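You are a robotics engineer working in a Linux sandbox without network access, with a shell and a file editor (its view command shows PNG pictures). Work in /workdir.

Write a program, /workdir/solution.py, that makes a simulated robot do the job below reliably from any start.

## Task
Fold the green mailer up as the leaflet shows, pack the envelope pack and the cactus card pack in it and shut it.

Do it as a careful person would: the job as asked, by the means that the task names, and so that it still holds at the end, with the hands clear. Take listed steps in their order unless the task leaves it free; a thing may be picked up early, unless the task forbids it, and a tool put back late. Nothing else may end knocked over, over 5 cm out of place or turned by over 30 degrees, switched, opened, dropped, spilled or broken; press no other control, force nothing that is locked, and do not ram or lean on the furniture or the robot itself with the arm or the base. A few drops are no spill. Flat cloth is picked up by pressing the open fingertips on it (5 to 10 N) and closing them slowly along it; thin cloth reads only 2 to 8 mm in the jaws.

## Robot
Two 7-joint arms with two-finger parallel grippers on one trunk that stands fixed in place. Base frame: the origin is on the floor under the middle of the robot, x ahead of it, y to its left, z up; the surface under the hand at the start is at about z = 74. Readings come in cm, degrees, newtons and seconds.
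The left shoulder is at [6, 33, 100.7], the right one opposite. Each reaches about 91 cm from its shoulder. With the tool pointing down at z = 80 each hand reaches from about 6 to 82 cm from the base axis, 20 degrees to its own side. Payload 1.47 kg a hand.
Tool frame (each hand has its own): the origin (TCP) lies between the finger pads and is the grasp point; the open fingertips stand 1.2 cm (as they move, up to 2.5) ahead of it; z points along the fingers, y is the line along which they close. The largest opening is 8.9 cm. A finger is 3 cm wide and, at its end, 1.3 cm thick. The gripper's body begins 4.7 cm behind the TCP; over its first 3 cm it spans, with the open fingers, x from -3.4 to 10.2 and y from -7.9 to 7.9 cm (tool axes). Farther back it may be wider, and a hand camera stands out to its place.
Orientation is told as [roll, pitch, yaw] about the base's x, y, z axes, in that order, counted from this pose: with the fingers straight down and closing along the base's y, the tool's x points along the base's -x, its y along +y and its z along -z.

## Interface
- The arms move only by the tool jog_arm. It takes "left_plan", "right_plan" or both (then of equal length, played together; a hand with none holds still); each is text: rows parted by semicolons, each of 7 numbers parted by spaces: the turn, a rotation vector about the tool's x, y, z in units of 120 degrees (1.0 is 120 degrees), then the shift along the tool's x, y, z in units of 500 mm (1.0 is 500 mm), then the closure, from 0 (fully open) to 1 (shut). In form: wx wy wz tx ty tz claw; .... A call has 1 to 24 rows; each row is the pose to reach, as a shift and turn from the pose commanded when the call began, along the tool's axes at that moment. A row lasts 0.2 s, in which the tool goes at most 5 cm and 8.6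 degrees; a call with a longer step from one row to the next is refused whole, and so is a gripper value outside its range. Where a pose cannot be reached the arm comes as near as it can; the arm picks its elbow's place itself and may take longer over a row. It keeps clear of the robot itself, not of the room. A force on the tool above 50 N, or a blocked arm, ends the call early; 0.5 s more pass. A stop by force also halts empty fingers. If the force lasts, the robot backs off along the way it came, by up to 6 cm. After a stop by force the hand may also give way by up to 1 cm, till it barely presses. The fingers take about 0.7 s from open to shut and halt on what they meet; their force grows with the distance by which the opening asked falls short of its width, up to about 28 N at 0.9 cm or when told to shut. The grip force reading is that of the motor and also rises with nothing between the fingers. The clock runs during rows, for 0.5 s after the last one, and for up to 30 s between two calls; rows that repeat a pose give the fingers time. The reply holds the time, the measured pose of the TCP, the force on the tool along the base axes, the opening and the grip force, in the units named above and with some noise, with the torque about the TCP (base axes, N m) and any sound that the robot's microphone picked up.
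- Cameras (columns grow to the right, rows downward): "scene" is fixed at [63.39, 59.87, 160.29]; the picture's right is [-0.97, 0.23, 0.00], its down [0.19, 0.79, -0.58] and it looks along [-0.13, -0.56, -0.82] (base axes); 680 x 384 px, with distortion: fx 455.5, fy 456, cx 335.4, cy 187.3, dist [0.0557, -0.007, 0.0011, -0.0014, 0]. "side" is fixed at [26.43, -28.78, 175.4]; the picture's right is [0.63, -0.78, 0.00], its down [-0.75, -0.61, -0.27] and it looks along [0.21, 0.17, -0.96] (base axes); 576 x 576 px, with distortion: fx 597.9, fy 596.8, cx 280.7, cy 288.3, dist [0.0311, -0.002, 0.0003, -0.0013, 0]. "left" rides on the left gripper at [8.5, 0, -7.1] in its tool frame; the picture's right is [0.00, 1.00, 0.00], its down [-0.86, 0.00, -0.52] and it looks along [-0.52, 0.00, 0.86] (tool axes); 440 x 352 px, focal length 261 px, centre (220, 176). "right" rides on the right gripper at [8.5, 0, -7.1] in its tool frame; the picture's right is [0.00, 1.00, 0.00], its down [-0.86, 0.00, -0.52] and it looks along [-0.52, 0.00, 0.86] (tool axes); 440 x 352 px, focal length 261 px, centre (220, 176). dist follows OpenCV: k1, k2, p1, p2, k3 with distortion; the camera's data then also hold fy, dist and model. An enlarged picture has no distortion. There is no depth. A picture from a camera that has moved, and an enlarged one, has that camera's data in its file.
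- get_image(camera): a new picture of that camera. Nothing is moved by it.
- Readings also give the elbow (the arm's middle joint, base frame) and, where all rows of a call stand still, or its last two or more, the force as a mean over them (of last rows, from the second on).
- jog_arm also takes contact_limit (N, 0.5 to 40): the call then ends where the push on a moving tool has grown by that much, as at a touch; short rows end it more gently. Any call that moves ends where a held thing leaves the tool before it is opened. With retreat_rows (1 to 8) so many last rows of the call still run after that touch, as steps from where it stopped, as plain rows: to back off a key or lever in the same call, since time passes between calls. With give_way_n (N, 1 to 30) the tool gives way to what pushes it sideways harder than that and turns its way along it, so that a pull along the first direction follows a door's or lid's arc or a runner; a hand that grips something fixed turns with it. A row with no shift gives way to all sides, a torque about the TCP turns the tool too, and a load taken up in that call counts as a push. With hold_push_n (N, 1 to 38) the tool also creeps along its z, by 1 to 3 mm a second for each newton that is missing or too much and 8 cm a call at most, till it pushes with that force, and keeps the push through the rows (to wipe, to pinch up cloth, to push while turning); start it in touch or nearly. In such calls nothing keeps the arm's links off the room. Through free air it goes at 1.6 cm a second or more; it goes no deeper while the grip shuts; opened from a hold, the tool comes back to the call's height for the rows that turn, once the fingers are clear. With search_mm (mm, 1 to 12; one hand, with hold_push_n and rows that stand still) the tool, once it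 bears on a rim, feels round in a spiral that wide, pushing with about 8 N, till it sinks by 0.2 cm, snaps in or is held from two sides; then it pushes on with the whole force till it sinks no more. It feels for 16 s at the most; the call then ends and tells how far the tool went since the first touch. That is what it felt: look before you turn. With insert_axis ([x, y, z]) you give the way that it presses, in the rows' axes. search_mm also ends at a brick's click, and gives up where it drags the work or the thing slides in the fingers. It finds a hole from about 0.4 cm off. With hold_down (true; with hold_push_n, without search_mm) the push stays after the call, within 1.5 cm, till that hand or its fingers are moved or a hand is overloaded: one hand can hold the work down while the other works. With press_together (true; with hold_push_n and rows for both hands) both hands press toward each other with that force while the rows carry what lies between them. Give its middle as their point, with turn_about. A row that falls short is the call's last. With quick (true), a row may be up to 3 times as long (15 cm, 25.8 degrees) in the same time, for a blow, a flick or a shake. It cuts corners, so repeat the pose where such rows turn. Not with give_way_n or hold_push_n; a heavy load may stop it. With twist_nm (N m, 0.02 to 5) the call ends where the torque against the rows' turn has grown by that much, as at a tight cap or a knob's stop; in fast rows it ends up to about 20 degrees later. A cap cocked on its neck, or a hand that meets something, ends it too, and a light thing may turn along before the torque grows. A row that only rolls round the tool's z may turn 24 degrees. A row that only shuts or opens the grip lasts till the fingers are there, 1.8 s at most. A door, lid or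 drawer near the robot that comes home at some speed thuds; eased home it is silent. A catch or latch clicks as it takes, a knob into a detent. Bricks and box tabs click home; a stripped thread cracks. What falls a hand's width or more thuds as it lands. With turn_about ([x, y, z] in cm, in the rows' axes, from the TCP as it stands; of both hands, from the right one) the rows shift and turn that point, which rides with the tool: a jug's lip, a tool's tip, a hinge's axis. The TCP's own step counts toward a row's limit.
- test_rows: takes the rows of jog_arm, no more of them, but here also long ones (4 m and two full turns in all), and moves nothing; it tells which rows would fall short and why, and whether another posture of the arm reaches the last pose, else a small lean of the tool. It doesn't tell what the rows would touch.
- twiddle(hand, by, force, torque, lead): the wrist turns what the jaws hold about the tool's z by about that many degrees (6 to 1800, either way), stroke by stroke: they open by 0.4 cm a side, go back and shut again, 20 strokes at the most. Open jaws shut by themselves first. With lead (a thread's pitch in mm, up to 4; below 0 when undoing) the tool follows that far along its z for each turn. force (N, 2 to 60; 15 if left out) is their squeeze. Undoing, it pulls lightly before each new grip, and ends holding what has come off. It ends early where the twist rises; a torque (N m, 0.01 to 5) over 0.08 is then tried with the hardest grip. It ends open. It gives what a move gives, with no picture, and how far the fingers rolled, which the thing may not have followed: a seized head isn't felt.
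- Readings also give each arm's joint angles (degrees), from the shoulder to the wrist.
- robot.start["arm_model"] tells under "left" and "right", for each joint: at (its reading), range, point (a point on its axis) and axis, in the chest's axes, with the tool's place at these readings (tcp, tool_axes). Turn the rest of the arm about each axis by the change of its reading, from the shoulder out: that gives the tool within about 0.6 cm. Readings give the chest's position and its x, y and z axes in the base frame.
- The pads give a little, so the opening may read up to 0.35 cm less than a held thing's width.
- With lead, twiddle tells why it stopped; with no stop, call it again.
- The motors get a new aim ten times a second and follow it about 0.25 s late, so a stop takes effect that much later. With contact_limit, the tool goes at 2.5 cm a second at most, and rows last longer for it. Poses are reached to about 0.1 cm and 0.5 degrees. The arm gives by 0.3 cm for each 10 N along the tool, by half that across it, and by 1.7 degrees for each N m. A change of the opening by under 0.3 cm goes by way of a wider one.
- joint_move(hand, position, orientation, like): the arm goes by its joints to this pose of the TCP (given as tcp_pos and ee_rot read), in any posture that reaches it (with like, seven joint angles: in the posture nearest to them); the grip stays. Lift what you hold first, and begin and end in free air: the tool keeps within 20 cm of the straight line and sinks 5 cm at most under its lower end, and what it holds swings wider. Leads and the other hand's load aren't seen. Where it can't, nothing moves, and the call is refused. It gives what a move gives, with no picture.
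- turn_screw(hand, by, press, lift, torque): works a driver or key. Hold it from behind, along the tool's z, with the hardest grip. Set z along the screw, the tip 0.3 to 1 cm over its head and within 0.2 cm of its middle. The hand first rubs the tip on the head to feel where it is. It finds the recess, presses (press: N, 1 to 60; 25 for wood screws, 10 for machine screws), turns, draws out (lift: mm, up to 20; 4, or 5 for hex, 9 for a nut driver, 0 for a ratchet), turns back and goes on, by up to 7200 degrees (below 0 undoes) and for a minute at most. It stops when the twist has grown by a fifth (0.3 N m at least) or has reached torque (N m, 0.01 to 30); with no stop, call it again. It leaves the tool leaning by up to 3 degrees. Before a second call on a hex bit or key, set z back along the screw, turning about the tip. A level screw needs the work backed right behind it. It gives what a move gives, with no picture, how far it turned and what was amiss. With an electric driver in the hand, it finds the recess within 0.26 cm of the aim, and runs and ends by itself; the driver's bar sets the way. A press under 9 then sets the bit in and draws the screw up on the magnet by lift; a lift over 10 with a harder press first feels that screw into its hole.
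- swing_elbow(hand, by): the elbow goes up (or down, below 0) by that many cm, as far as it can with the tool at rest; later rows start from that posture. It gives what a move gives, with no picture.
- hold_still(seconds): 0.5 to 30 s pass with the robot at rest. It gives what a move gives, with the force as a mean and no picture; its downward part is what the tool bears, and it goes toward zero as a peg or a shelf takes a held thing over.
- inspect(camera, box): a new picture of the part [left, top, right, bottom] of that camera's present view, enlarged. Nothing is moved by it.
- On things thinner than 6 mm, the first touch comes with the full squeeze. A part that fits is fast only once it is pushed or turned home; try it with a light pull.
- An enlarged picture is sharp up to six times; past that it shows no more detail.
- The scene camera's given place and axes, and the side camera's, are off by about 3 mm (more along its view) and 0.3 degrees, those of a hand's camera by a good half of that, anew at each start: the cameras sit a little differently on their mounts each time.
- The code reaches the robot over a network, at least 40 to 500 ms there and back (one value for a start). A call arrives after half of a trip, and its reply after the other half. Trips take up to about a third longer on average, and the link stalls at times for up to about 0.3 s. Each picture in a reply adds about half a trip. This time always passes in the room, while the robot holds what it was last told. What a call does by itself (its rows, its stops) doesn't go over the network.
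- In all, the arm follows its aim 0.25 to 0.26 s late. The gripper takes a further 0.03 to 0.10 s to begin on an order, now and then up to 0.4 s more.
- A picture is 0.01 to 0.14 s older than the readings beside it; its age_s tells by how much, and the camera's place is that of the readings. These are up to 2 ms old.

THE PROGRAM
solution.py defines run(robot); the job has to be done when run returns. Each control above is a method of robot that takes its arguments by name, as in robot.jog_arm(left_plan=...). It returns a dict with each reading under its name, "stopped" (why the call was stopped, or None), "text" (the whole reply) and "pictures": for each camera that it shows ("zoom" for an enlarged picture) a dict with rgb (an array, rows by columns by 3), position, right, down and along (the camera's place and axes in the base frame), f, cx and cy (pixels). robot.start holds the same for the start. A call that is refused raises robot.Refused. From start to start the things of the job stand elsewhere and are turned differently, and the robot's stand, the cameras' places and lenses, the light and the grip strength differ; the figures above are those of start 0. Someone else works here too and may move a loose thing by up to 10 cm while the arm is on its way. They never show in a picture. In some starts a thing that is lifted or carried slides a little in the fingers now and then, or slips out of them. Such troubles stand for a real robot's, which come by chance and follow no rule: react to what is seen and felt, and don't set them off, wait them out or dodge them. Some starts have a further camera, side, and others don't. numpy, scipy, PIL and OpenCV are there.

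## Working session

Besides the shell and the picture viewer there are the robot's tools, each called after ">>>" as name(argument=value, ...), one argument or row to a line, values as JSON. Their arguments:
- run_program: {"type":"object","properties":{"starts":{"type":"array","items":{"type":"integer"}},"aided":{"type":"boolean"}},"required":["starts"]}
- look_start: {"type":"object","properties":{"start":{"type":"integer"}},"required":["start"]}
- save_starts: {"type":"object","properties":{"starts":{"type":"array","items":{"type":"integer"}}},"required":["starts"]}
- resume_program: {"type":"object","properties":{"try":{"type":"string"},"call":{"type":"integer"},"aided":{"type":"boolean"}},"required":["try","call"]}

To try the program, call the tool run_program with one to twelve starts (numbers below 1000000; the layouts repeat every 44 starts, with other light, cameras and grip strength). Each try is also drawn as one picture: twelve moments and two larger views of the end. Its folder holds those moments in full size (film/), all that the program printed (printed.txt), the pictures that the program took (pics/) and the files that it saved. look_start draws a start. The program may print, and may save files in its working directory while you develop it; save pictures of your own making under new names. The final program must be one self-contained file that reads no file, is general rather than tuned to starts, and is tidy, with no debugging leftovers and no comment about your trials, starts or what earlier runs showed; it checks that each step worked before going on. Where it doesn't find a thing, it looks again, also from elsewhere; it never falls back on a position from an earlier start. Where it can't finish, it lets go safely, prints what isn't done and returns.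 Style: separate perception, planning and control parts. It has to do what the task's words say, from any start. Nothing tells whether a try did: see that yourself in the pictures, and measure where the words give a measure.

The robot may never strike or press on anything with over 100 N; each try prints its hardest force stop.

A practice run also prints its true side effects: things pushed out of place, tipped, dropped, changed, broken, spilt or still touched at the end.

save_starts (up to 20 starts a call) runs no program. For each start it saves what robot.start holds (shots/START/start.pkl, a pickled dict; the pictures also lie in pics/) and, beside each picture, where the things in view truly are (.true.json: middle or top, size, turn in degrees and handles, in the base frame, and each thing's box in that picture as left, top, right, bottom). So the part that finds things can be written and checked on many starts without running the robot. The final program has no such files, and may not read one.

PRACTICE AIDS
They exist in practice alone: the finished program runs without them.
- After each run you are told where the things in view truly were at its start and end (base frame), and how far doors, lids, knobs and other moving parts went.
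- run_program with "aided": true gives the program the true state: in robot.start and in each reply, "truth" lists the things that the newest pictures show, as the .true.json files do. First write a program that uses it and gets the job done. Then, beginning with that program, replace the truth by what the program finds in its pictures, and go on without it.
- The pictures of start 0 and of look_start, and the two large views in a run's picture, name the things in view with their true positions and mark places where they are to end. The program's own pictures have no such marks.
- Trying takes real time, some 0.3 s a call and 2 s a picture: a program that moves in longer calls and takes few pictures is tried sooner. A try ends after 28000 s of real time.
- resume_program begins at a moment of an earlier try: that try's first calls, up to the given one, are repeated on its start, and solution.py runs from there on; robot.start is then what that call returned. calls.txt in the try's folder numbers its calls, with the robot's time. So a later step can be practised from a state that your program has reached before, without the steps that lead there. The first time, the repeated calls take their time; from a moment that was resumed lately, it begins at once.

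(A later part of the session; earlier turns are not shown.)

```bash
cd /workdir && cat dev/f_geo.py dev/f_plan.py
```

```text
import collections
import math
import re

import cv2
import numpy as np
from scipy.spatial.transform import Rotation

# ---------------------------------------------------------------- geometry

X, Y, Z = np.eye(3)
TOOL_DOWN = np.diag([-1.0, 1.0, -1.0])
HANDS = ("left", "right")
SIGN = {"left": -1, "right": 1}
RIGHT, BACK, LEFT, FRONT = 0.0, 90.0, 180.0, 270.0
FULL_OPENING = 8.9
TABLE_Z, TABLE_DEPTH, TABLE_WIDTH = 74.0, 60.0, 85.0


def sin(deg):
    return math.sin(math.radians(deg))


def cos(deg):
    return math.cos(math.radians(deg))


def wrap(deg):
    return (deg + 180.0) % 360.0 - 180.0


def direction(bearing):
    return np.array([cos(bearing), sin(bearing), 0.0])


def bearing_of(vector):
    return math.degrees(math.atan2(vector[1], vector[0]))


def rot(axis, deg):
    """Rotation matrix about a unit axis."""
    x, y, z = axis
    k = np.array([[0, -z, y], [z, 0, -x], [-y, x, 0]])
    return np.eye(3) + sin(deg) * k + (1 - cos(deg)) * k @ k


def turn_between(a, b):
    return math.degrees(math.acos(min(1.0, max(-1.0, (np.trace(a.T @ b) - 1) / 2))))


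def tip_ahead(opening):
    """How far the fingertips stand ahead of the TCP; the fingers swing on links."""
    return -1.75 + math.sqrt(4.2 ** 2 - (opening / 2 - 1.45) ** 2) + 0.25 * max(0.0, 1 - opening / 4)


class Pose:
    """A pose of a hand: TCP, tool axes as columns, and the opening of the jaws."""

    def __init__(self, pos, axes, opening):
        self.pos, self.axes, self.opening = np.array(pos, float), axes, opening

    def moved(self, shift):
        return Pose(self.pos + shift, self.axes, self.opening)

    def opened(self, opening):
        return Pose(self.pos, self.axes, opening)

    def back(self, distance):
        return self.moved(-distance * self.axes[:, 2])

    def turned(self, centre, axis, deg):
        turn = rot(axis, deg)
        return Pose(centre + turn @ (self.pos - centre), turn @ self.axes, self.opening)

    def tip(self):
        return self.pos + tip_ahead(self.opening) * self.axes[:, 2]


class Frame:
    """A frame that stands on the table. For the mailer: u right, v to the lid, w up."""

    def __init__(self, x, y, yaw):
        self.origin, self.yaw, self.axes = np.array([x, y, TABLE_Z]), wrap(yaw), rot(Z, yaw)

    def distance(self, other):
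        return float(np.linalg.norm(other.origin - self.origin))

    def shifted(self, shift, turn=0.0):
        return Frame(*(self.origin + shift)[:2], self.yaw + turn)

    def world(self, points):
        return np.asarray(points, float) @ self.axes.T + self.origin

    def local(self, points):
        return (np.asarray(points, float) - self.origin) @ self.axes

    def pose(self, point, camera, lean=0.0, towards=0.0, opening=0.0, at=(0.0, 0.0)):
        """The pose that puts the spot `at` (tool x, y) of the fingertips on `point`.

        The hand's camera sticks out to the bearing `camera`; the hand then leans
        by `lean` degrees from the vertical to the bearing `towards`.
        """
        axes = self.axes @ rot((-sin(towards), cos(towards), 0), lean) @ rot(Z, camera + 180) @ TOOL_DOWN
        return Pose(self.world(point) - axes @ (at[0], at[1], tip_ahead(opening)), axes, opening)


# ---------------------------------------------------------------- the mailer

CARD = 0.15
WALL_V, WALL_H = 5.85, 6.0
EAR_U, SIDE_U, ROLL_U, INNER_U, FLAP_END = 8.85, 9.07, 15.08, 15.56, 21.5
LID_V, TUCK_V, TUCK_END, WING_U = 11.85, 23.35, 28.75, 8.26


def mailer_panels():
    """name: (parent, point on the hinge, hinge axis, outline in the flat blank)."""
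    def both(half):
        return half + [(-u, v) for u, v in half[::-1]]

    panels = {
        "base": (None, None, None, both([(SIDE_U, -WALL_V), (SIDE_U, WALL_V)])),
        "front": ("base", (0, -WALL_V), -X, both([(1.1, -LID_V), (EAR_U, -LID_V), (EAR_U, -WALL_V)])
                  + [(-0.8, -11.05), (0, -10.75), (0.8, -11.05)]),
        "back": ("base", (0, WALL_V), X, both([(EAR_U, WALL_V), (EAR_U, LID_V)])),
        "lid": ("back", (0, LID_V), X, both([(WING_U, LID_V), (WING_U, TUCK_V)])),
        "tuck": ("lid", (0, TUCK_V), X, both([(7.82, TUCK_V), (7.82, 26.7), (7.65, 27.5), (7.2, 28.15),
                                              (6.55, 28.6), (5.75, TUCK_END)])),
    }
    ear = [(EAR_U, 6.05), (13.9, 6.05), (14.35, 6.5), (14.35, 10.1), (11.9, 11.42), (EAR_U, 11.68)]
    wing = [(WING_U, 12.05), (9.1, 12.2), (9.9, 12.55), (10.9, 13.25), (11.9, 14.35), (12.75, 15.65),
            (13.48, 17.0), (13.48, 21.0), (WING_U, 22.85)]
    for side, s in (("left", -1), ("right", 1)):
        for name, parent, hinge, outline in (
                ("front ear", "front", EAR_U, [(u, -v) for u, v in ear]),
                ("back ear", "back", EAR_U, ear),
                ("outer", "base", SIDE_U, [(SIDE_U, -5.92), (ROLL_U, -5.92), (ROLL_U, 5.92), (SIDE_U, 5.92)]),
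                ("top", side + " outer", ROLL_U, [(ROLL_U, -5.65), (INNER_U, -5.65), (INNER_U, 5.65), (ROLL_U, 5.65)]),
                ("inner", side + " top", INNER_U, [(INNER_U, -5.65), (FLAP_END, -5.33), (FLAP_END, 5.33), (INNER_U, 5.65)]),
                ("wing", "lid", WING_U, wing)):
            panels[side + " " + name] = (parent, (s * hinge, 0), -s * Y, [(s * u, v) for u, v in outline])
    return panels


PANELS = mailer_panels()


def folded(angles):
    """name: (rotation, shift) of each panel in the mailer's frame, for these hinge angles."""
    placed = {}
    for name, (parent, point, axis, _) in PANELS.items():
        if parent is None:
            placed[name] = (np.eye(3), np.array([0, 0, CARD / 2]))
        else:
            turn, hinge = rot(axis, angles.get(name, 0.0)), np.array([point[0], point[1], 0.0])
            r, t = placed[parent]
            placed[name] = (r @ turn, t + r @ (hinge - turn @ hinge))
    return placed


def outlines(angles):
    """name: corners of each panel in the mailer's frame, for these hinge angles."""
    return {name: np.array(PANELS[name][3]) @ r[:, :2].T + t for name, (r, t) in folded(angles).items()}


# ---------------------------------------------------------------- the other things

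STAND_U, STAND_V, BOARD_LEAN, BOARD_HEIGHT = 21.0, 9.55, 28.0, 26.5
BOARD_SLOPE = sin(BOARD_LEAN) / cos(BOARD_LEAN)
STAND_FACES = [np.array([(-STAND_U, -STAND_V, CARD), (STAND_U, -STAND_V, CARD), (STAND_U, v, w), (-STAND_U, v, w)])
               for v, w in ((STAND_V, CARD), (BOARD_HEIGHT * BOARD_SLOPE - STAND_V, BOARD_HEIGHT))]

Pack = collections.namedtuple("Pack", "name size colour mark")
PACKS = (Pack("envelope pack", (9.2, 5.8, 1.6), "pink", (3.3, 5.8)),
         Pack("cactus card pack", (8.8, 5.5, 1.8), "white", (8.1, 4.85)))


class Table(collections.namedtuple("Table", "front left")):
    """The table top, by the x of its front edge and the y of its left edge."""

    def margin(self, points):
        """How far inside the table's edges the points lie."""
        x, y = points[..., 0], points[..., 1]
        return np.minimum(np.minimum(x - self.front, self.front + TABLE_DEPTH - x),
                          np.minimum(self.left - y, y - self.left + TABLE_WIDTH))


# ---------------------------------------------------------------- planning

SHOULDERS = {"left": np.array([6.0, 33.0, 100.7]), "right": np.array([6.0, -33.0, 100.7])}
WRIST_BEHIND, WRIST_REACH, ROBOT_FRONT = 24.5, 66.0, 17.5
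CAMERA_PLACE, CAMERA_TILT = np.array([8.5, 0.0, -7.1]), 31.3
FINGER = np.array([(x, y * half, -back) for x in (-1.5, 1.5) for y in (-1, 1)
                   for half, back in ((0.65, 0.0), (1.25, 0.9), (1.25, 2.5))])
WORLD = Frame(0, 0, 0)
BALANCE = np.array([0.0, 5.9, 0.0])


def other(hand):
    return HANDS[1 - HANDS.index(hand)]


def mirrored(side, bearing):
    """Bearings are given for the mailer's right side."""
    return bearing if side == "right" else 180 - bearing


def lean_and_bearing(axes):
    """Splits an orientation into its lean (a rotation vector) and the camera's bearing."""
    normal = np.cross(-Z, axes[:, 2])
    size = np.linalg.norm(normal)
    lean = normal * math.atan2(size, -axes[2, 2]) / max(size, 1e-9)
    return lean, bearing_of(Rotation.from_rotvec(-lean).apply(axes[:, 0]))


def wrist_place(hand, pose):
    return pose.back(WRIST_BEHIND).pos - SHOULDERS[hand]


def wrist_twist(hand, pose):
    """About what the last joint has to turn for this pose; it can't pass 175 degrees."""
    return wrap(lean_and_bearing(pose.axes)[1] - bearing_of(wrist_place(hand, pose)))


def lookout(x, y, height):
    """The pose from which a hand's camera looks straight down on that spot."""
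    axes = WORLD.pose((0, 0, 0), 0, CAMERA_TILT, 180).axes
    return Pose(WORLD.world((x, y, height)) - axes @ CAMERA_PLACE, axes, FULL_OPENING)


def rest(hand, opening):
    return WORLD.pose((34, -SIGN[hand] * 38, 30), -SIGN[hand] * 60, opening=opening)


# Where things go on the table

def stand_front(stand):
    return stand.world([(-STAND_U, -STAND_V, 0), (0, -STAND_V, 0)])[:, 0].min()


def into_stand(stand, points):
    """How deep the deepest of the points reaches into the stand's foot, with some air around that."""
    local = np.abs(stand.local(points))
    return np.maximum(np.minimum(STAND_U + 1 - local[..., 0], STAND_V + 1 - local[..., 1]), 0).max(axis=-1)


def rim(angles):
    """Points along the edges of the panels, as far as they are near the table."""
    points = np.vstack([np.linspace(face, np.roll(face, 1, axis=0), 3, endpoint=False).reshape(-1, 3)
                        for face in outlines(angles).values()])
    return points[(points[:, 2] < 4) & (np.linalg.norm(points[:, :2], axis=1) > 10)]


def wall_station(table, stand):
    """For the front and back walls: the tuck flap overhangs the left edge, so a finger gets under it."""
    places = [Frame(max(table.front + 10, ROBOT_FRONT + 22), table.left - 24.4 * cos(yaw) + 0.6 + yaw / 15, yaw)
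              for yaw in (0, 10, 20)]
    return min(places, key=lambda place: into_stand(stand, place.world(rim({}))) + abs(place.yaw) / 20)


def box_station(table, stand):
    """For the rest: the front faces the robot, and either hand has one side."""
    return Frame(max(table.front + 9, min(50, stand_front(stand) - 13), 44), max(3, table.left - 49), -90)


def parking_spot(table, station, pack, neighbour):
    """A place for a pack to the right of the side flap's reach, with room for the fingers."""
    edge = station.origin[1] - 29.5
    if pack.origin[1] < edge + 1 and pack.origin[0] < table.front + 24:
        return None
    wanted = Frame(table.front + (7 if pack.origin[0] < neighbour.origin[0] else 20), edge, 0)
    spots = [Frame(table.front + x, y, pack.yaw) for x in range(7, 24)
             for y in np.arange(edge, table.left - TABLE_WIDTH + 5, -1)]
    return min(spots, key=lambda spot: spot.distance(wanted) + 5 * max(0, 12.5 - spot.distance(neighbour)))


def route(start, goal, angles, table, stand):
    """Frames along which the mailer slides to the goal, clear of the stand and the robot, and well on the table."""
    share = np.linspace(0, 1, 21)[:, None]
    straight = (*start.origin[:2], start.yaw) + share * (*(goal.origin - start.origin)[:2], wrap(goal.yaw - start.yaw))
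    points = np.vstack([(0, 0, 0), BALANCE, rim(angles)])

    def bent(bends):
        return straight + np.sin(np.pi * share) * (*bends[:2], 0) + np.sin(2 * np.pi * share) * (*bends[2:], 0)

    def score(bends):
        places = bent(bends)
        swept = np.array([Frame(*place).world(points) for place in places])
        trouble = (into_stand(stand, swept) + np.maximum(ROBOT_FRONT - swept[..., 0].min(axis=1), 0)
                   + 2 * np.maximum(7 - table.margin(swept[:, :2]).min(axis=1), 0))
        return -np.square(trouble).mean() - 0.02 * np.square(bends).sum() ** 0.5

    return [Frame(*place) for place in bent(climb(score, np.zeros(4), np.full(4, 3.0)))]


def stroke(frames, table, stand):
    """The way of the left hand's open fingertips that slide the flat blank through these frames.

    The card slips a little under them, so they go and turn further than it should.
    """
    start = frames[0]
    turns = [wrap(frame.yaw - start.yaw) for frame in frames]

    def poses(spot, camera):
        first = start.pose(spot, camera, opening=FULL_OPENING)
        return [Pose(first.pos + 1.15 * (frame.world(spot) - start.world(spot)), rot(Z, 1.4 * turn) @ first.axes,
                     FULL_OPENING) for frame, turn in zip(frames, turns)]

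    def trouble(path):
        return max(max(0, 6.5 - table.margin(pose.pos)) + max(0, abs(wrist_twist("left", pose)) - 135) / 5
                   + max(0, np.linalg.norm(wrist_place("left", pose)) - WRIST_REACH + 2)
                   + max(0, 8 - np.max(np.abs(stand.local(pose.pos)[:2]) - (STAND_U, STAND_V))) for pose in path)

    spots = (17.5, 9, -8.5, 0) if abs(turns[-1]) > 25 else (9, -8.5, 0)
    return min((poses((0, v, CARD), camera) for v in spots for camera in (BACK, FRONT)), key=trouble)


# Getting the blank out from under the leaflet's board

def blank_points():
    """A grid of points all over the flat blank, and how far each is from the blank's edge."""
    inside = np.zeros((130, 130), np.uint8)
    for face in outlines({}).values():
        cv2.fillPoly(inside, [np.rint(8 * (2 * face[:, 1::-1] + 60)).astype(np.int32)], 1, cv2.LINE_8, 3)
    cells = np.argwhere(inside)
    return np.c_[(cells - 60) / 2, np.zeros(len(cells))], cv2.distanceTransform(inside, cv2.DIST_L2, 3)[inside > 0] / 2


Pinch = collections.namedtuple("Pinch", "way depth span hold")


def find_pinch(box, stand, table):
    """How the blank gets out from between the stand's foot and its board, or None if it isn't in there.

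    Gives the way and the distance to pull, the stretch of the board's edge that
    lies on the card, and a spot in line with that where the blank can be held.
    """
    points, inset = blank_points()
    local = stand.local(box.world(points))
    under = local[(abs(local[:, 1] + STAND_V) < 0.4) & (abs(local[:, 0]) < STAND_U + 0.5)]
    if not len(under):
        return None
    options = []
    for slant in range(-10, 21, 5):
        way = direction(FRONT - slant)
        travel = (local[:, 1] + STAND_V) / -way[1]
        depth = travel[abs(local[:, 0] + travel * way[0]) < STAND_U + 0.5].max()
        along, aside = ((local - under.mean(axis=0)) @ axis for axis in (way, np.cross(Z, way)))
        cost = (3 * abs(aside) + 0.5 * abs(along - 27) + 10 * np.maximum(2.5 - inset, 0)
                + 10 * np.maximum(3 - table.margin(box.world(points)), 0))
        options.append((depth + cost.min(), Pinch(stand.axes @ way, max(depth, 0), (under[:, 0].min(), under[:, 0].max()),
                                                  box.world(points[cost.argmin()]))))
    return min(options, key=lambda option: option[0])[1]


def stand_lag(stand, home):
    """How far the left and the right end of the board have come forward from their places."""
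    return -STAND_V - home.local(stand.world([(-STAND_U, -STAND_V, 0), (STAND_U, -STAND_V, 0)]))[:, 1]


def board_push(stand, span):
    """Two fingertips low on the board, one at either end of that stretch, so the stand can't swing round."""
    opening = np.clip(span[1] - span[0], 4.0, 7.0)
    middle = np.clip(np.mean(span), opening / 2 + 1.2 - STAND_U, STAND_U - opening / 2 - 1.2)
    return stand.pose((middle, 2.4 * BOARD_SLOPE - STAND_V - 0.2, 2.4), BACK, 30, FRONT, opening, at=(1.5, 0))


def blank_hold(spot):
    """The right hand's shut fingers on the blank, leaning out of the left arm's way."""
    return WORLD.pose((*spot[:2], CARD), 60, 32, 240, at=(-1.5, 0))


# The front and back walls

def wall_push(box, side, along, out, up, lean):
    """A shut finger that comes from that side, with its leading edge `out` from the middle."""
    return box.pose(out * direction(side) + along * direction(side + 90) + up * Z, side, lean, side, at=(-1.5, 0))


def wall_arc(box, side, along, angles, radius=4.7):
    """The finger's way on the outside of the front or back wall as that turns through the angles."""
    return [wall_push(box, side, along, WALL_V + radius * cos(a) + CARD / 2 * sin(a),
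                      CARD / 2 + radius * sin(a) - CARD / 2 * cos(a),
                      np.interp(a, (30, 70, 115, 141, 160), (25, 42, 24, 24, 20))) for a in angles]


def under_the_tuck(box):
    """Down beside the table's edge, under the overhanging tuck flap and up with it."""
    return [wall_push(box, BACK, -2, *spot) for spot in (
        (32, 4, 55), (32, -2.3, 55), (26.2, -2.3, 55), (26, 1.5, 58), (24, 9, 68), (20.5, 10.2, 72))]


def lid_arc(box, hinge, angles):
    """The finger's way under the lid as all of the blank beyond the front or the back wall's hinge turns up."""
    knots, radii, leans = (((21, 45, 70, 88), (28.2, 28, 27.8, 27.5), (72, 72, 58, 52)) if hinge < 0 else
                           ((32, 60, 100), (16, 16.25, 16.6), (64, 64, 50)))
    return [wall_push(box, BACK, -2, hinge + np.interp(a, knots, radii) * cos(a), np.interp(a, knots, radii) * sin(a),
                      np.interp(a, knots, leans)) for a in angles]


def wall_grip(box, side):
    """The open jaws across the front wall, near that side's end of it."""
    outward = mirrored(side, RIGHT)
    return box.pose((SIGN[side] * 4.3, -WALL_V, 3.0), outward, 26, outward, 1.5).opened(4)


def carry_grip(box):
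    return box.pose((2, -WALL_V, 3.0), RIGHT, opening=1.5).opened(4)


# The ears and the side flaps

def against(box, angles, panel, spot, camera, lean, towards, gap=0.0):
    """A shut finger whose flank lies on the outer face of a panel, at that spot of the flat blank."""
    turn, shift = folded(angles)[panel]
    outward = -turn[:, 2]
    axes = box.axes.T @ box.pose((0, 0, 0), camera, lean, towards).axes
    standoff = -(FINGER @ axes.T @ outward).min() + CARD / 2 + gap
    return box.pose(turn[:, :2] @ spot + shift + standoff * outward, camera, lean, towards)


def ear_push(box, angles, side, end, angle, gap=0.0):
    name = f"{side} {end} ear"
    if end == "front":
        spot, camera, lean, towards = (EAR_U + 3.4, -8.8), -30.0, 10.0, 10.0
    else:
        spot = (EAR_U + np.interp(angle, (0, 90), (4.2, 3.2)), 8.7)
        camera = towards = np.interp(angle, (0, 60, 150), (0, -25, -58))
        lean = np.interp(angle, (0, 60, 150), (44, 42, 30))
    return against(box, {**angles, name: angle}, name, (SIGN[side] * spot[0], spot[1]),
                   mirrored(side, camera), lean, mirrored(side, towards), gap)


def ear_grip(box, wall, ear):
    """The open jaws across the left back ear, with the back wall and the ear at those angles."""
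    turn, shift = folded({"back": 90, "left back ear": ear})["left back ear"]
    outward = 180 + ear
    upright = box.pose(turn[:, :2] @ (-EAR_U - 4.3, WALL_V + 2.6) + shift, outward + 180, 30, outward, 1.0)
    return upright.turned(box.world((0, WALL_V, 0)), box.axes[:, 0], wall - 90).opened(4)


def rocked(box, pose, side, angle, foot):
    """A pose carried along as the box is rocked onto that side."""
    return pose.turned(box.world((SIGN[side] * foot, 0, 0)), box.axes[:, 1], SIGN[side] * angle)


def flap_pose(box, side, out, up, lean, opening, finger="outer"):
    """The jaws across a side flap; the place is that of the tip of the "inner" or the "outer" finger."""
    sign = SIGN[side]
    axes = rot(box.axes[:, 1], sign * lean) @ box.pose((0, 0, 0), BACK, 17, FRONT).axes
    edge = sign * (opening / 2 if finger == "outer" else -opening / 2 - 0.65)
    return Pose(box.world((sign * out, -2.0, up)) - axes @ (0, edge, tip_ahead(opening)), axes, opening)


def at_flap(box, side, along, above, rock, wall, finger, opening=4.2):
    """A flap pose counted from the flap's foot, with the box rocked away and the outer wall raised."""
    angle = rock + wall
    return flap_pose(box, side, SIDE_U * (2 * cos(rock) - 1) + along * cos(angle) - above * sin(angle),
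                     2 * SIDE_U * sin(rock) + along * sin(angle) + above * cos(angle), 58, opening, finger)


def roll_pinch(box, side, up, opening):
    """The jaws over a rolled side wall, with their tips at that height."""
    return flap_pose(box, side, 9.15, up, 0, max(opening, 0.6)).opened(opening)


# The packs and the lid

def pack_grip(frame, pack, camera, lift=0.0):
    """The jaws across a pack's width. The hand leans to its camera, which keeps it off the open lid."""
    return frame.pose((0, 0, 0.65 + lift), camera, 12, camera, pack.size[1])


def lid_pose(box, side, wall, slope, out, up, inward, opening, finger=0):
    """The jaws from that side across the lid, which stands at `slope` on the back wall.

    The place is counted from the middle of the lid's hinge: outward, up the lid, and
    off its inner face. It is that of the middle (0) or of the finger behind the lid (1).
    """
    turn, outward = rot(X, slope - 90), mirrored(side, RIGHT)
    hinge = np.array((0, WALL_V + WALL_H * cos(wall), CARD / 2 + WALL_H * sin(wall)))
    point = hinge + turn @ (SIGN[side] * out, finger * opening / 2 - inward, up)
    axes = box.axes @ turn @ box.axes.T @ box.pose((0, 0, 0), outward, 65, outward).axes
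    return Pose(box.world(point) - axes[:, 2] * tip_ahead(opening), axes, opening)
```

```bash
cd /workdir && cat dev/f_see.py dev/f_ctl.py
```

```text
# ---------------------------------------------------------------- perception

MISFIT = 0.08


class View:
    """A picture with its camera's place. Colours are counted in parts of the table's colour."""

    def __init__(self, picture, wood=None):
        self.position = np.array(picture["position"], float)
        self.axes = np.array([picture[name] for name in ("right", "down", "along")], float).T
        self.focal, self.centre = picture["f"], np.array([picture["cx"], picture["cy"]]) - 0.5
        self.rgb = cv2.GaussianBlur(picture["rgb"].astype(np.float32), (0, 0), 0.6) + 1
        self.wood = self._table_colour() if wood is None else wood
        self.rgb /= self.wood

    def _table_colour(self):
        """Of all that lies in front of the robot, the table's wood is the least blue."""
        colours = self.plan(self.rgb, (47, -28), (80, 30), TABLE_Z, 0.5, np.nan).reshape(-1, 3)
        colours = colours[colours[:, 1] > 0.5 * np.nanmedian(colours[:, 1])]
        blue = np.log(colours[:, 2] / colours[:, 0])
        return np.median(colours[abs(blue - np.percentile(blue, 12)) < 0.1], axis=0)

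    def project(self, points):
        seen = (points - self.position) @ self.axes
        return self.focal * seen[..., :2] / np.maximum(seen[..., 2:], 1.0) + self.centre

    def on_table(self):
        """Where each pixel's ray meets the table's plane."""
        pixels = np.moveaxis(np.indices(self.rgb.shape[:2])[::-1], 0, -1)
        rays = np.dstack([(pixels - self.centre) / self.focal, np.ones(pixels.shape[:2])]) @ self.axes.T
        return self.position + rays * (TABLE_Z - self.position[2]) / np.minimum(rays[..., 2:], -1e-3)

    def plan(self, image, low, high, z, step, unseen=0.0):
        """The image as seen from above on the level z: rows along x, columns along y."""
        x, y = np.meshgrid(np.arange(low[0], high[0], step), np.arange(low[1], high[1], step), indexing="ij")
        pixels = self.project(np.dstack([x, y, np.full_like(x, z)])).astype(np.float32)
        return cv2.remap(image, pixels, None, cv2.INTER_LINEAR, borderValue=(unseen,) * 3)

    def green(self):
        """From 1 on green card to -1 on wood. Grey may be an arm that hides the card, so it counts less."""
        red, green, _ = np.moveaxis(self.rgb, -1, 0)
        return np.interp(np.log((green + 0.02) / (red + 0.02)),
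                         (0.05, 0.15, 0.27, 0.45), (-1, -0.4, -0.3, 1)).astype(np.float32)

    def paper(self, colour):
        """From 1 on pink or white paper to -1 on wood."""
        red, green, blue = np.log(np.moveaxis(self.rgb, -1, 0))
        if colour == "pink":
            likeness = np.minimum((blue - green - 0.14) / 0.08, (0.08 - green + red) / 0.05)
        else:
            likeness = np.minimum((blue - red - 0.17) / 0.1, (0.16 - abs(green - red - 0.2)) / 0.08)
        return np.clip(likeness, -1, 1) * (green > -0.9)


def climb(score, start, spread):
    """Seeks the highest score near the start, by sampling from a cloud that shrinks around the best."""
    rng = np.random.default_rng(0)
    mean, cover = np.array(start, float), np.diag(np.square(spread, dtype=float))
    count = 16 + 4 * len(mean)
    weights = np.log(count // 4 + 0.5) - np.log(np.arange(1, count // 4 + 1))
    weights /= weights.sum()
    rate = min(0.55, 2.6 / len(mean))
    for _ in range(round(13 / rate)):
        steps = rng.multivariate_normal(np.zeros(len(mean)), cover, count)
        best = steps[np.argsort([-score(mean + step) for step in steps])[:len(weights)]]
        mean, cover = mean + weights @ best, (1 - rate) * cover + rate * (best.T * weights) @ best
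    return mean


class Silhouette:
    """Tells how much of a view's evidence a set of flat faces covers, in square centimetres."""

    def __init__(self, view, evidence, corners, margin):
        self.view = view
        per_cm = view.focal / np.linalg.norm(corners.mean(axis=0) - view.position)
        pixels, size = view.project(corners), np.array(evidence.shape[::-1])
        self.low = np.clip(pixels.min(axis=0) - margin * per_cm, 0, size - 2).astype(int)
        high = np.clip(pixels.max(axis=0) + margin * per_cm, self.low + 2, size).astype(int)
        crop = evidence[self.low[1]:high[1], self.low[0]:high[0]].astype(np.float32)
        self.evidence = cv2.resize(crop, None, fx=2, fy=2)
        self.per_cm = 2 * per_cm

    def mask(self, faces):
        mask = np.zeros(self.evidence.shape, np.uint8)
        pixels = np.rint(16 * (2 * (self.view.project(np.vstack(faces)) - self.low) + 0.5)).astype(np.int32)
        first = 0
        for face in faces:
            cv2.fillPoly(mask, [pixels[first:first + len(face)]], 1, cv2.LINE_8, 4)
            first += len(face)
        return mask

    def covered(self, faces):
        mask = self.mask(faces)
        return cv2.mean(self.evidence, mask)[0] * cv2.countNonZero(mask) / self.per_cm ** 2

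    def misfit(self, faces):
        """The areas that speak for the faces, and against them: wood inside them, or more of the thing beside."""
        mask = self.mask(faces)
        inside = cv2.distanceTransform(mask, cv2.DIST_L2, 3) / self.per_cm
        outside = cv2.distanceTransform(1 - mask, cv2.DIST_L2, 3) / self.per_cm
        against = (inside > 0.4) & (self.evidence < -0.8) | (outside > 0.4) & (outside < 2) & (self.evidence > 0.5)
        return np.array([((mask > 0) & (self.evidence > 0.5)).sum(), against.sum()]) / self.per_cm ** 2


def find_table(views):
    """Finds the front and left edges, as the first steps in colour on the way out from the middle."""
    def edge(axis, low, high, inward):
        steps = []
        for view in views:
            hidden = cv2.dilate(((view.green() > -0.1) | (view.rgb[..., 1] < 0.2)).astype(np.uint8), np.ones((5, 5)))
            colour = np.where(hidden[..., None], np.nan, np.log(view.rgb)).astype(np.float32)
            colour = np.moveaxis(view.plan(colour, low, high, TABLE_Z, 0.2, np.nan), axis, 0)
            inner, outer = (colour[4:], colour[:-4])[::inward]
            steps.append(np.where(inner[..., 2] - inner[..., 0] < 0.2, np.abs(inner - outer).max(axis=2), np.nan))
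        rise = np.array([np.median(row[row >= 0]) if (row >= 0).sum() > 50 else 0.0 for row in np.hstack(steps)])
        strong = np.flatnonzero(rise > max(0.11, 0.4 * rise.max()))
        if not len(strong):
            return None
        first = strong[-1] if inward > 0 else strong[0]
        return low[axis] + 0.2 * (strong[abs(strong - first) < 6].mean() + 2)

    front = edge(0, (19, -28), (52, 31), 1)
    left = front and edge(1, (front + 1, 28), (front + 55, 64), -1)
    return Table(front, left) if left else None


def find_stand(views, table, guess, spread):
    """The frame of the leaflet's stand, or None."""
    def faces(place):
        frame = Frame(*place)
        return [frame.world(face) for face in STAND_FACES]

    start = (*guess.origin[:2], guess.yaw)
    tests = [Silhouette(view, np.where(view.green() > 0, -0.4, view.paper("white"))
                        * (table.margin(view.on_table()) > 1.5), np.vstack(faces(start)), 3 * spread) for view in views]
    place = climb(lambda p: sum(test.covered(faces(p)) for test in tests), start, (spread, spread, 1.5 * spread))
    agree, against = sum(test.misfit(faces(place)) for test in tests)
    return Frame(*place) if agree > 60 and against < 0.4 * agree else None


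def find_blank(views):
    """A rough frame of the flat blank, wherever it lies."""
    low, high = (-10, -60), (115, 90)
    evidence = sum(view.plan(cv2.blur(view.green(), (4, 4)), low, high, TABLE_Z, 1.0) for view in views)
    best = (-np.inf, None)
    for yaw in range(0, 360, 6):
        shape = np.zeros((61, 61), np.float32)
        for face in outlines({}).values():
            cv2.fillPoly(shape, [np.rint(8 * (face @ rot(Z, yaw).T + 30)[:, 1::-1]).astype(np.int32)], 1, cv2.LINE_8, 3)
        _, score, _, (column, row) = cv2.minMaxLoc(cv2.matchTemplate(evidence, shape, cv2.TM_CCORR) / shape.sum())
        best = max(best, (score, Frame(low[0] + row + 30, low[1] + column + 30, yaw)), key=lambda pair: pair[0])
    return best[1]


def fit_mailer(views, guess, angles, unsure, spread):
    """The mailer's frame and hinge angles that explain the views best, and the share that they don't explain.

    `unsure` names the hinges that may differ from `angles`, and by about how much.
    """
    def faces(values):
        frame = Frame(*values[:3])
        return [frame.world(face) for face in outlines({**angles, **dict(zip(unsure, values[3:]))}).values()]

    def score(values):
        shape = faces(values)
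        return sum(test.covered(shape) for test in tests) - 0.3 * np.square((values - start) / spreads).sum()

    start = np.array([*guess.origin[:2], guess.yaw, *(angles.get(name, 0.0) for name in unsure)])
    spreads = np.array([spread, spread, 3 * spread, *unsure.values()])
    tests = [Silhouette(view, view.green(), np.vstack(faces(start)), 4 + 2 * spread) for view in views]
    values = climb(score, start, spreads)
    agree, against = sum(test.misfit(faces(values)) for test in tests)
    return Frame(*values[:3]), {**angles, **dict(zip(unsure, values[3:]))}, against / agree if agree > 60 else 1.0


def find_pack(view, pack, low, high, lift=0.0):
    """The frame of a pack that lies flat between those corners, by the mark on its top; or None.

    Either mark holds more blue light than what is around it, by a level that the shadows decide.
    """
    step, z = 0.1, TABLE_Z + lift + pack.size[2]
    blue, paper = (view.plan(image, low, high, z, step) for image in (view.rgb[..., 2], view.paper(pack.colour)))
    best = (0.9, None)
    for level in np.geomspace(0.4, 2.0, 16):
        count, labels, stats, _ = cv2.connectedComponentsWithStats((blue > level).astype(np.uint8))
        for label in range(1, count):
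            if 0.6 < stats[label, cv2.CC_STAT_AREA] * step ** 2 / np.prod(pack.mark) < 1.3:
                mark = labels == label
                (x, y), (a, b), yaw = cv2.minAreaRect(np.argwhere(mark).astype(np.float32))
                for size, turn in (((a, b), 0), ((b, a), 90)):
                    error = np.abs(np.array(size) * step + step - pack.mark).max()
                    if error < best[0] and paper[mark].mean() > 0:
                        best = (error, Frame(low[0] + x * step, low[1] + y * step, yaw + turn))
    return best[1]


# ---------------------------------------------------------------- control

ROW_TIME, ROWS_PER_CALL, TOP_SPEED = 0.2, 24, 24.5


class Failed(Exception):
    """A step didn't work."""


def blend(a, b, share):
    turn = Rotation.from_matrix(a.axes.T @ b.axes).as_rotvec()
    return Pose(a.pos + share * (b.pos - a.pos), a.axes @ Rotation.from_rotvec(share * turn).as_matrix(),
                a.opening + share * (b.opening - a.opening))


class Arms:
    """Plays lists of poses on the two arms and keeps track of what they were last told."""

    def __init__(self, robot):
        self.robot, self.reading = robot, robot.start
        self.aim = {hand: self.measured(hand) for hand in HANDS}
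        self.fixes = dict.fromkeys(HANDS, 0)
        self.heard = ""

    def measured(self, hand):
        axes = Rotation.from_euler("xyz", self.reading[hand + "_ee_rot"], degrees=True).as_matrix() @ TOOL_DOWN
        return Pose(self.reading[hand + "_tcp_pos"], axes, min(FULL_OPENING, self.reading[hand + "_grip_width"]))

    def force(self, hand):
        return np.array(self.reading.get(hand + "_mean force", self.reading[hand + "_ft_force"]), float)

    def wait(self, seconds):
        self.reading = self.robot.hold_still(seconds=seconds)

    def move(self, paths, speed=20.0, spin=40.0, carrying=False, **options):
        """Takes each hand through its poses (cm/s, degrees/s). Returns why it stopped early, or None."""
        rows = self._rows(paths, speed * ROW_TIME, spin * ROW_TIME)
        self.heard = ""
        while rows:
            count = 1
            while count < min(len(rows), ROWS_PER_CALL) and self._in_range(rows[count]):
                count += 1
            stop = self._call(rows[:count], options)
            if stop and "left the tool" in stop and not carrying:
                # Fingertips that only pressed on the card count as holding it.
                done = re.search(r"row (\d+)", stop)
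                left = rows[min(count, int(done.group(1))) - 1 if done else count - 1:]
                rows = self._rows({hand: [row[hand] for row in left] for hand in paths},
                                  speed * ROW_TIME, spin * ROW_TIME)
            elif stop:
                return stop
            else:
                rows = rows[count:]
        return None

    def both(self, paths, **options):
        """Moves the hands where nothing should stop them."""
        stop = self.move(paths, **options)
        if stop:
            raise Failed(f"the {' or '.join(paths)} arm was stopped: {stop}")

    def go(self, hand, *poses, **options):
        self.both({hand: poses}, **options)

    def grip(self, hand, opening):
        """Opens or shuts the jaws where they are, and tells their width then."""
        self.go(hand, self.aim[hand].opened(opening))
        return self.measured(hand).opening

    def let_go(self, hand, opening=4.0, distance=7.0):
        self.grip(hand, opening)
        self.go(hand, self.aim[hand].back(distance))

    def touch(self, hand, goal, limit=3.0, speed=1.2):
        """Creeps toward the goal; tells whether something was met on the way."""
        return bool(self.move({hand: [goal]}, speed=speed, contact_limit=limit))

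    def press(self, hand, newtons, depth=1.8):
        """Lowers the fingertips on what is under them and leans on it. Returns the pose of first touch."""
        if not self.touch(hand, self.aim[hand].moved(-Z * depth)):
            raise Failed(f"the {hand} hand found nothing to press on")
        touched = self.measured(hand)
        self.lean(hand, newtons)
        return touched

    def lean(self, hand, newtons):
        for _ in range(6):
            missing = newtons - self.force(hand)[2]
            if abs(missing) < min(2.5, 0.25 * newtons):
                break
            self.go(hand, *[self.aim[hand].moved(-Z * 0.026 * missing)] * 3, speed=1.2)

    def travel(self, hand, goal, height):
        """A short way: up to that height, over to the goal and down to it."""
        self._rise(hand, height)
        self.go(hand, *self._swing(hand, goal.moved(Z * max(0.0, height - goal.pos[2]))), goal,
                speed=TOP_SPEED, spin=42.5)

    def fly(self, hand, goal, height=106.0):
        """A long way, high over all things. It ends with the elbow up, whatever the posture was before."""
        self._rise(hand, height)
        for level in (height, height - 5, height - 10):
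            above = goal.moved(Z * max(0.0, level - goal.pos[2])).opened(self.aim[hand].opening)
            sign = SIGN[hand]
            posture = [sign * bearing_of(wrist_place(hand, above)), 10, 0, 120, 0, 55, -sign * wrist_twist(hand, above)]
            angles = Rotation.from_matrix(above.axes @ TOOL_DOWN).as_euler("xyz", degrees=True)
            try:
                self.reading = self.robot.joint_move(hand=hand, position=above.pos.tolist(),
                                                     orientation=angles.tolist(), like=posture)
            except self.robot.Refused:
                continue
            if self.reading["stopped"]:
                self._lose_aims()
                raise Failed(f"the {hand} arm was stopped: {self.reading['stopped']}")
            self.aim[hand] = above
            return self.go(hand, goal, speed=TOP_SPEED)
        return self.travel(hand, goal, height - 10)

    def park(self, hand):
        goal = rest(hand, self.aim[hand].opening)
        if np.linalg.norm(goal.pos - self.aim[hand].pos) > 3:
            self.fly(hand, goal)

    def _rise(self, hand, height):
        start = self.aim[hand]
        if start.pos[2] < height - 2:
            stop = self.move({hand: [start.moved(Z * (height - start.pos[2]))]}, speed=TOP_SPEED)
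            if stop and stop != "out of reach":
                raise Failed(f"the {hand} arm was stopped: {stop}")

    def _swing(self, hand, goal):
        """Poses on the straight way to the goal, turned the way round that the wrist allows."""
        start = self.aim[hand]
        (lean0, bearing), (lean1, _) = lean_and_bearing(start.axes), lean_and_bearing(goal.axes)
        joint, twist = -SIGN[hand] * self.reading[hand + "_joint angles"][6], wrist_twist(hand, start)
        if np.linalg.norm(lean0) < 0.7:
            twist = joint + wrap(twist - joint)
        turn = (wrist_twist(hand, goal) - twist
                + wrap(bearing_of(wrist_place(hand, goal)) - bearing_of(wrist_place(hand, start))))
        count = max(1, math.ceil(max(np.linalg.norm(goal.pos - start.pos) / 4.8,
                                     math.hypot(turn, math.degrees(np.linalg.norm(lean1 - lean0))) / 7.8)))
        return [Pose(start.pos + s * (goal.pos - start.pos),
                     Rotation.from_rotvec(lean0 + s * (lean1 - lean0)).as_matrix()
                     @ rot(Z, bearing + s * turn + 180) @ TOOL_DOWN,
                     start.opening + s * (goal.opening - start.opening)) for s in np.arange(1, count + 1) / count]

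    def _rows(self, paths, step, turn):
        rows, last = [], {hand: self.aim[hand] for hand in paths}
        for goals in zip(*paths.values()):
            goal = dict(zip(paths, goals))
            count = max(1, *(math.ceil(max(np.linalg.norm(goal[h].pos - last[h].pos) / step,
                                           turn_between(goal[h].axes, last[h].axes) / turn) - 1e-3) for h in paths))
            rows += [{h: blend(last[h], goal[h], (i + 1) / count) for h in paths} for i in range(count)]
            last = goal
        return rows

    def _in_range(self, row):
        return all(np.linalg.norm(pose.pos - self.aim[hand].pos) < 49
                   and turn_between(pose.axes, self.aim[hand].axes) < 118 for hand, pose in row.items())

    def _row_text(self, hand, pose):
        start = self.aim[hand]
        turn = Rotation.from_matrix(start.axes.T @ pose.axes).as_rotvec(degrees=True) / 120
        shift = start.axes.T @ (pose.pos - start.pos) / 50
        closure = min(1.0, max(0.0, 1 - pose.opening / FULL_OPENING))
        return " ".join(f"{value:.5f}" for value in (*turn, *shift, closure))

    def _lose_aims(self, hands=HANDS):
        for hand in hands:
            self.aim[hand], self.fixes[hand] = self.measured(hand).opened(self.aim[hand].opening), 0

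    def _call(self, rows, options):
        plans = {hand + "_plan": "; ".join(self._row_text(hand, row[hand]) for row in rows) for hand in rows[0]}
        self.reading = self.robot.jog_arm(**plans, **options)
        self.heard += self.reading["text"]
        self.aim.update(rows[-1])
        stop = self.reading["stopped"]
        if stop or "hold_push_n" in options or "give_way_n" in options:
            self._lose_aims(HANDS if stop else rows[-1])
            return stop
        for hand, goal in rows[-1].items():
            now = self.measured(hand).opened(goal.opening)
            if (f"{hand} hand out of reach" in self.reading["text"]
                    and (np.linalg.norm(now.pos - goal.pos) > 1.5 or turn_between(now.axes, goal.axes) > 4)):
                self._lose_aims([hand])
                stop = "out of reach"
            elif np.linalg.norm(self.force(hand)) < 2 and self.fixes[hand] < 6:
                # After a stop the commanded pose is known only roughly; free moves pin it down again.
                self.fixes[hand] += 1
                self.aim[hand] = blend(goal, now, 1 / self.fixes[hand])
        return stop
```

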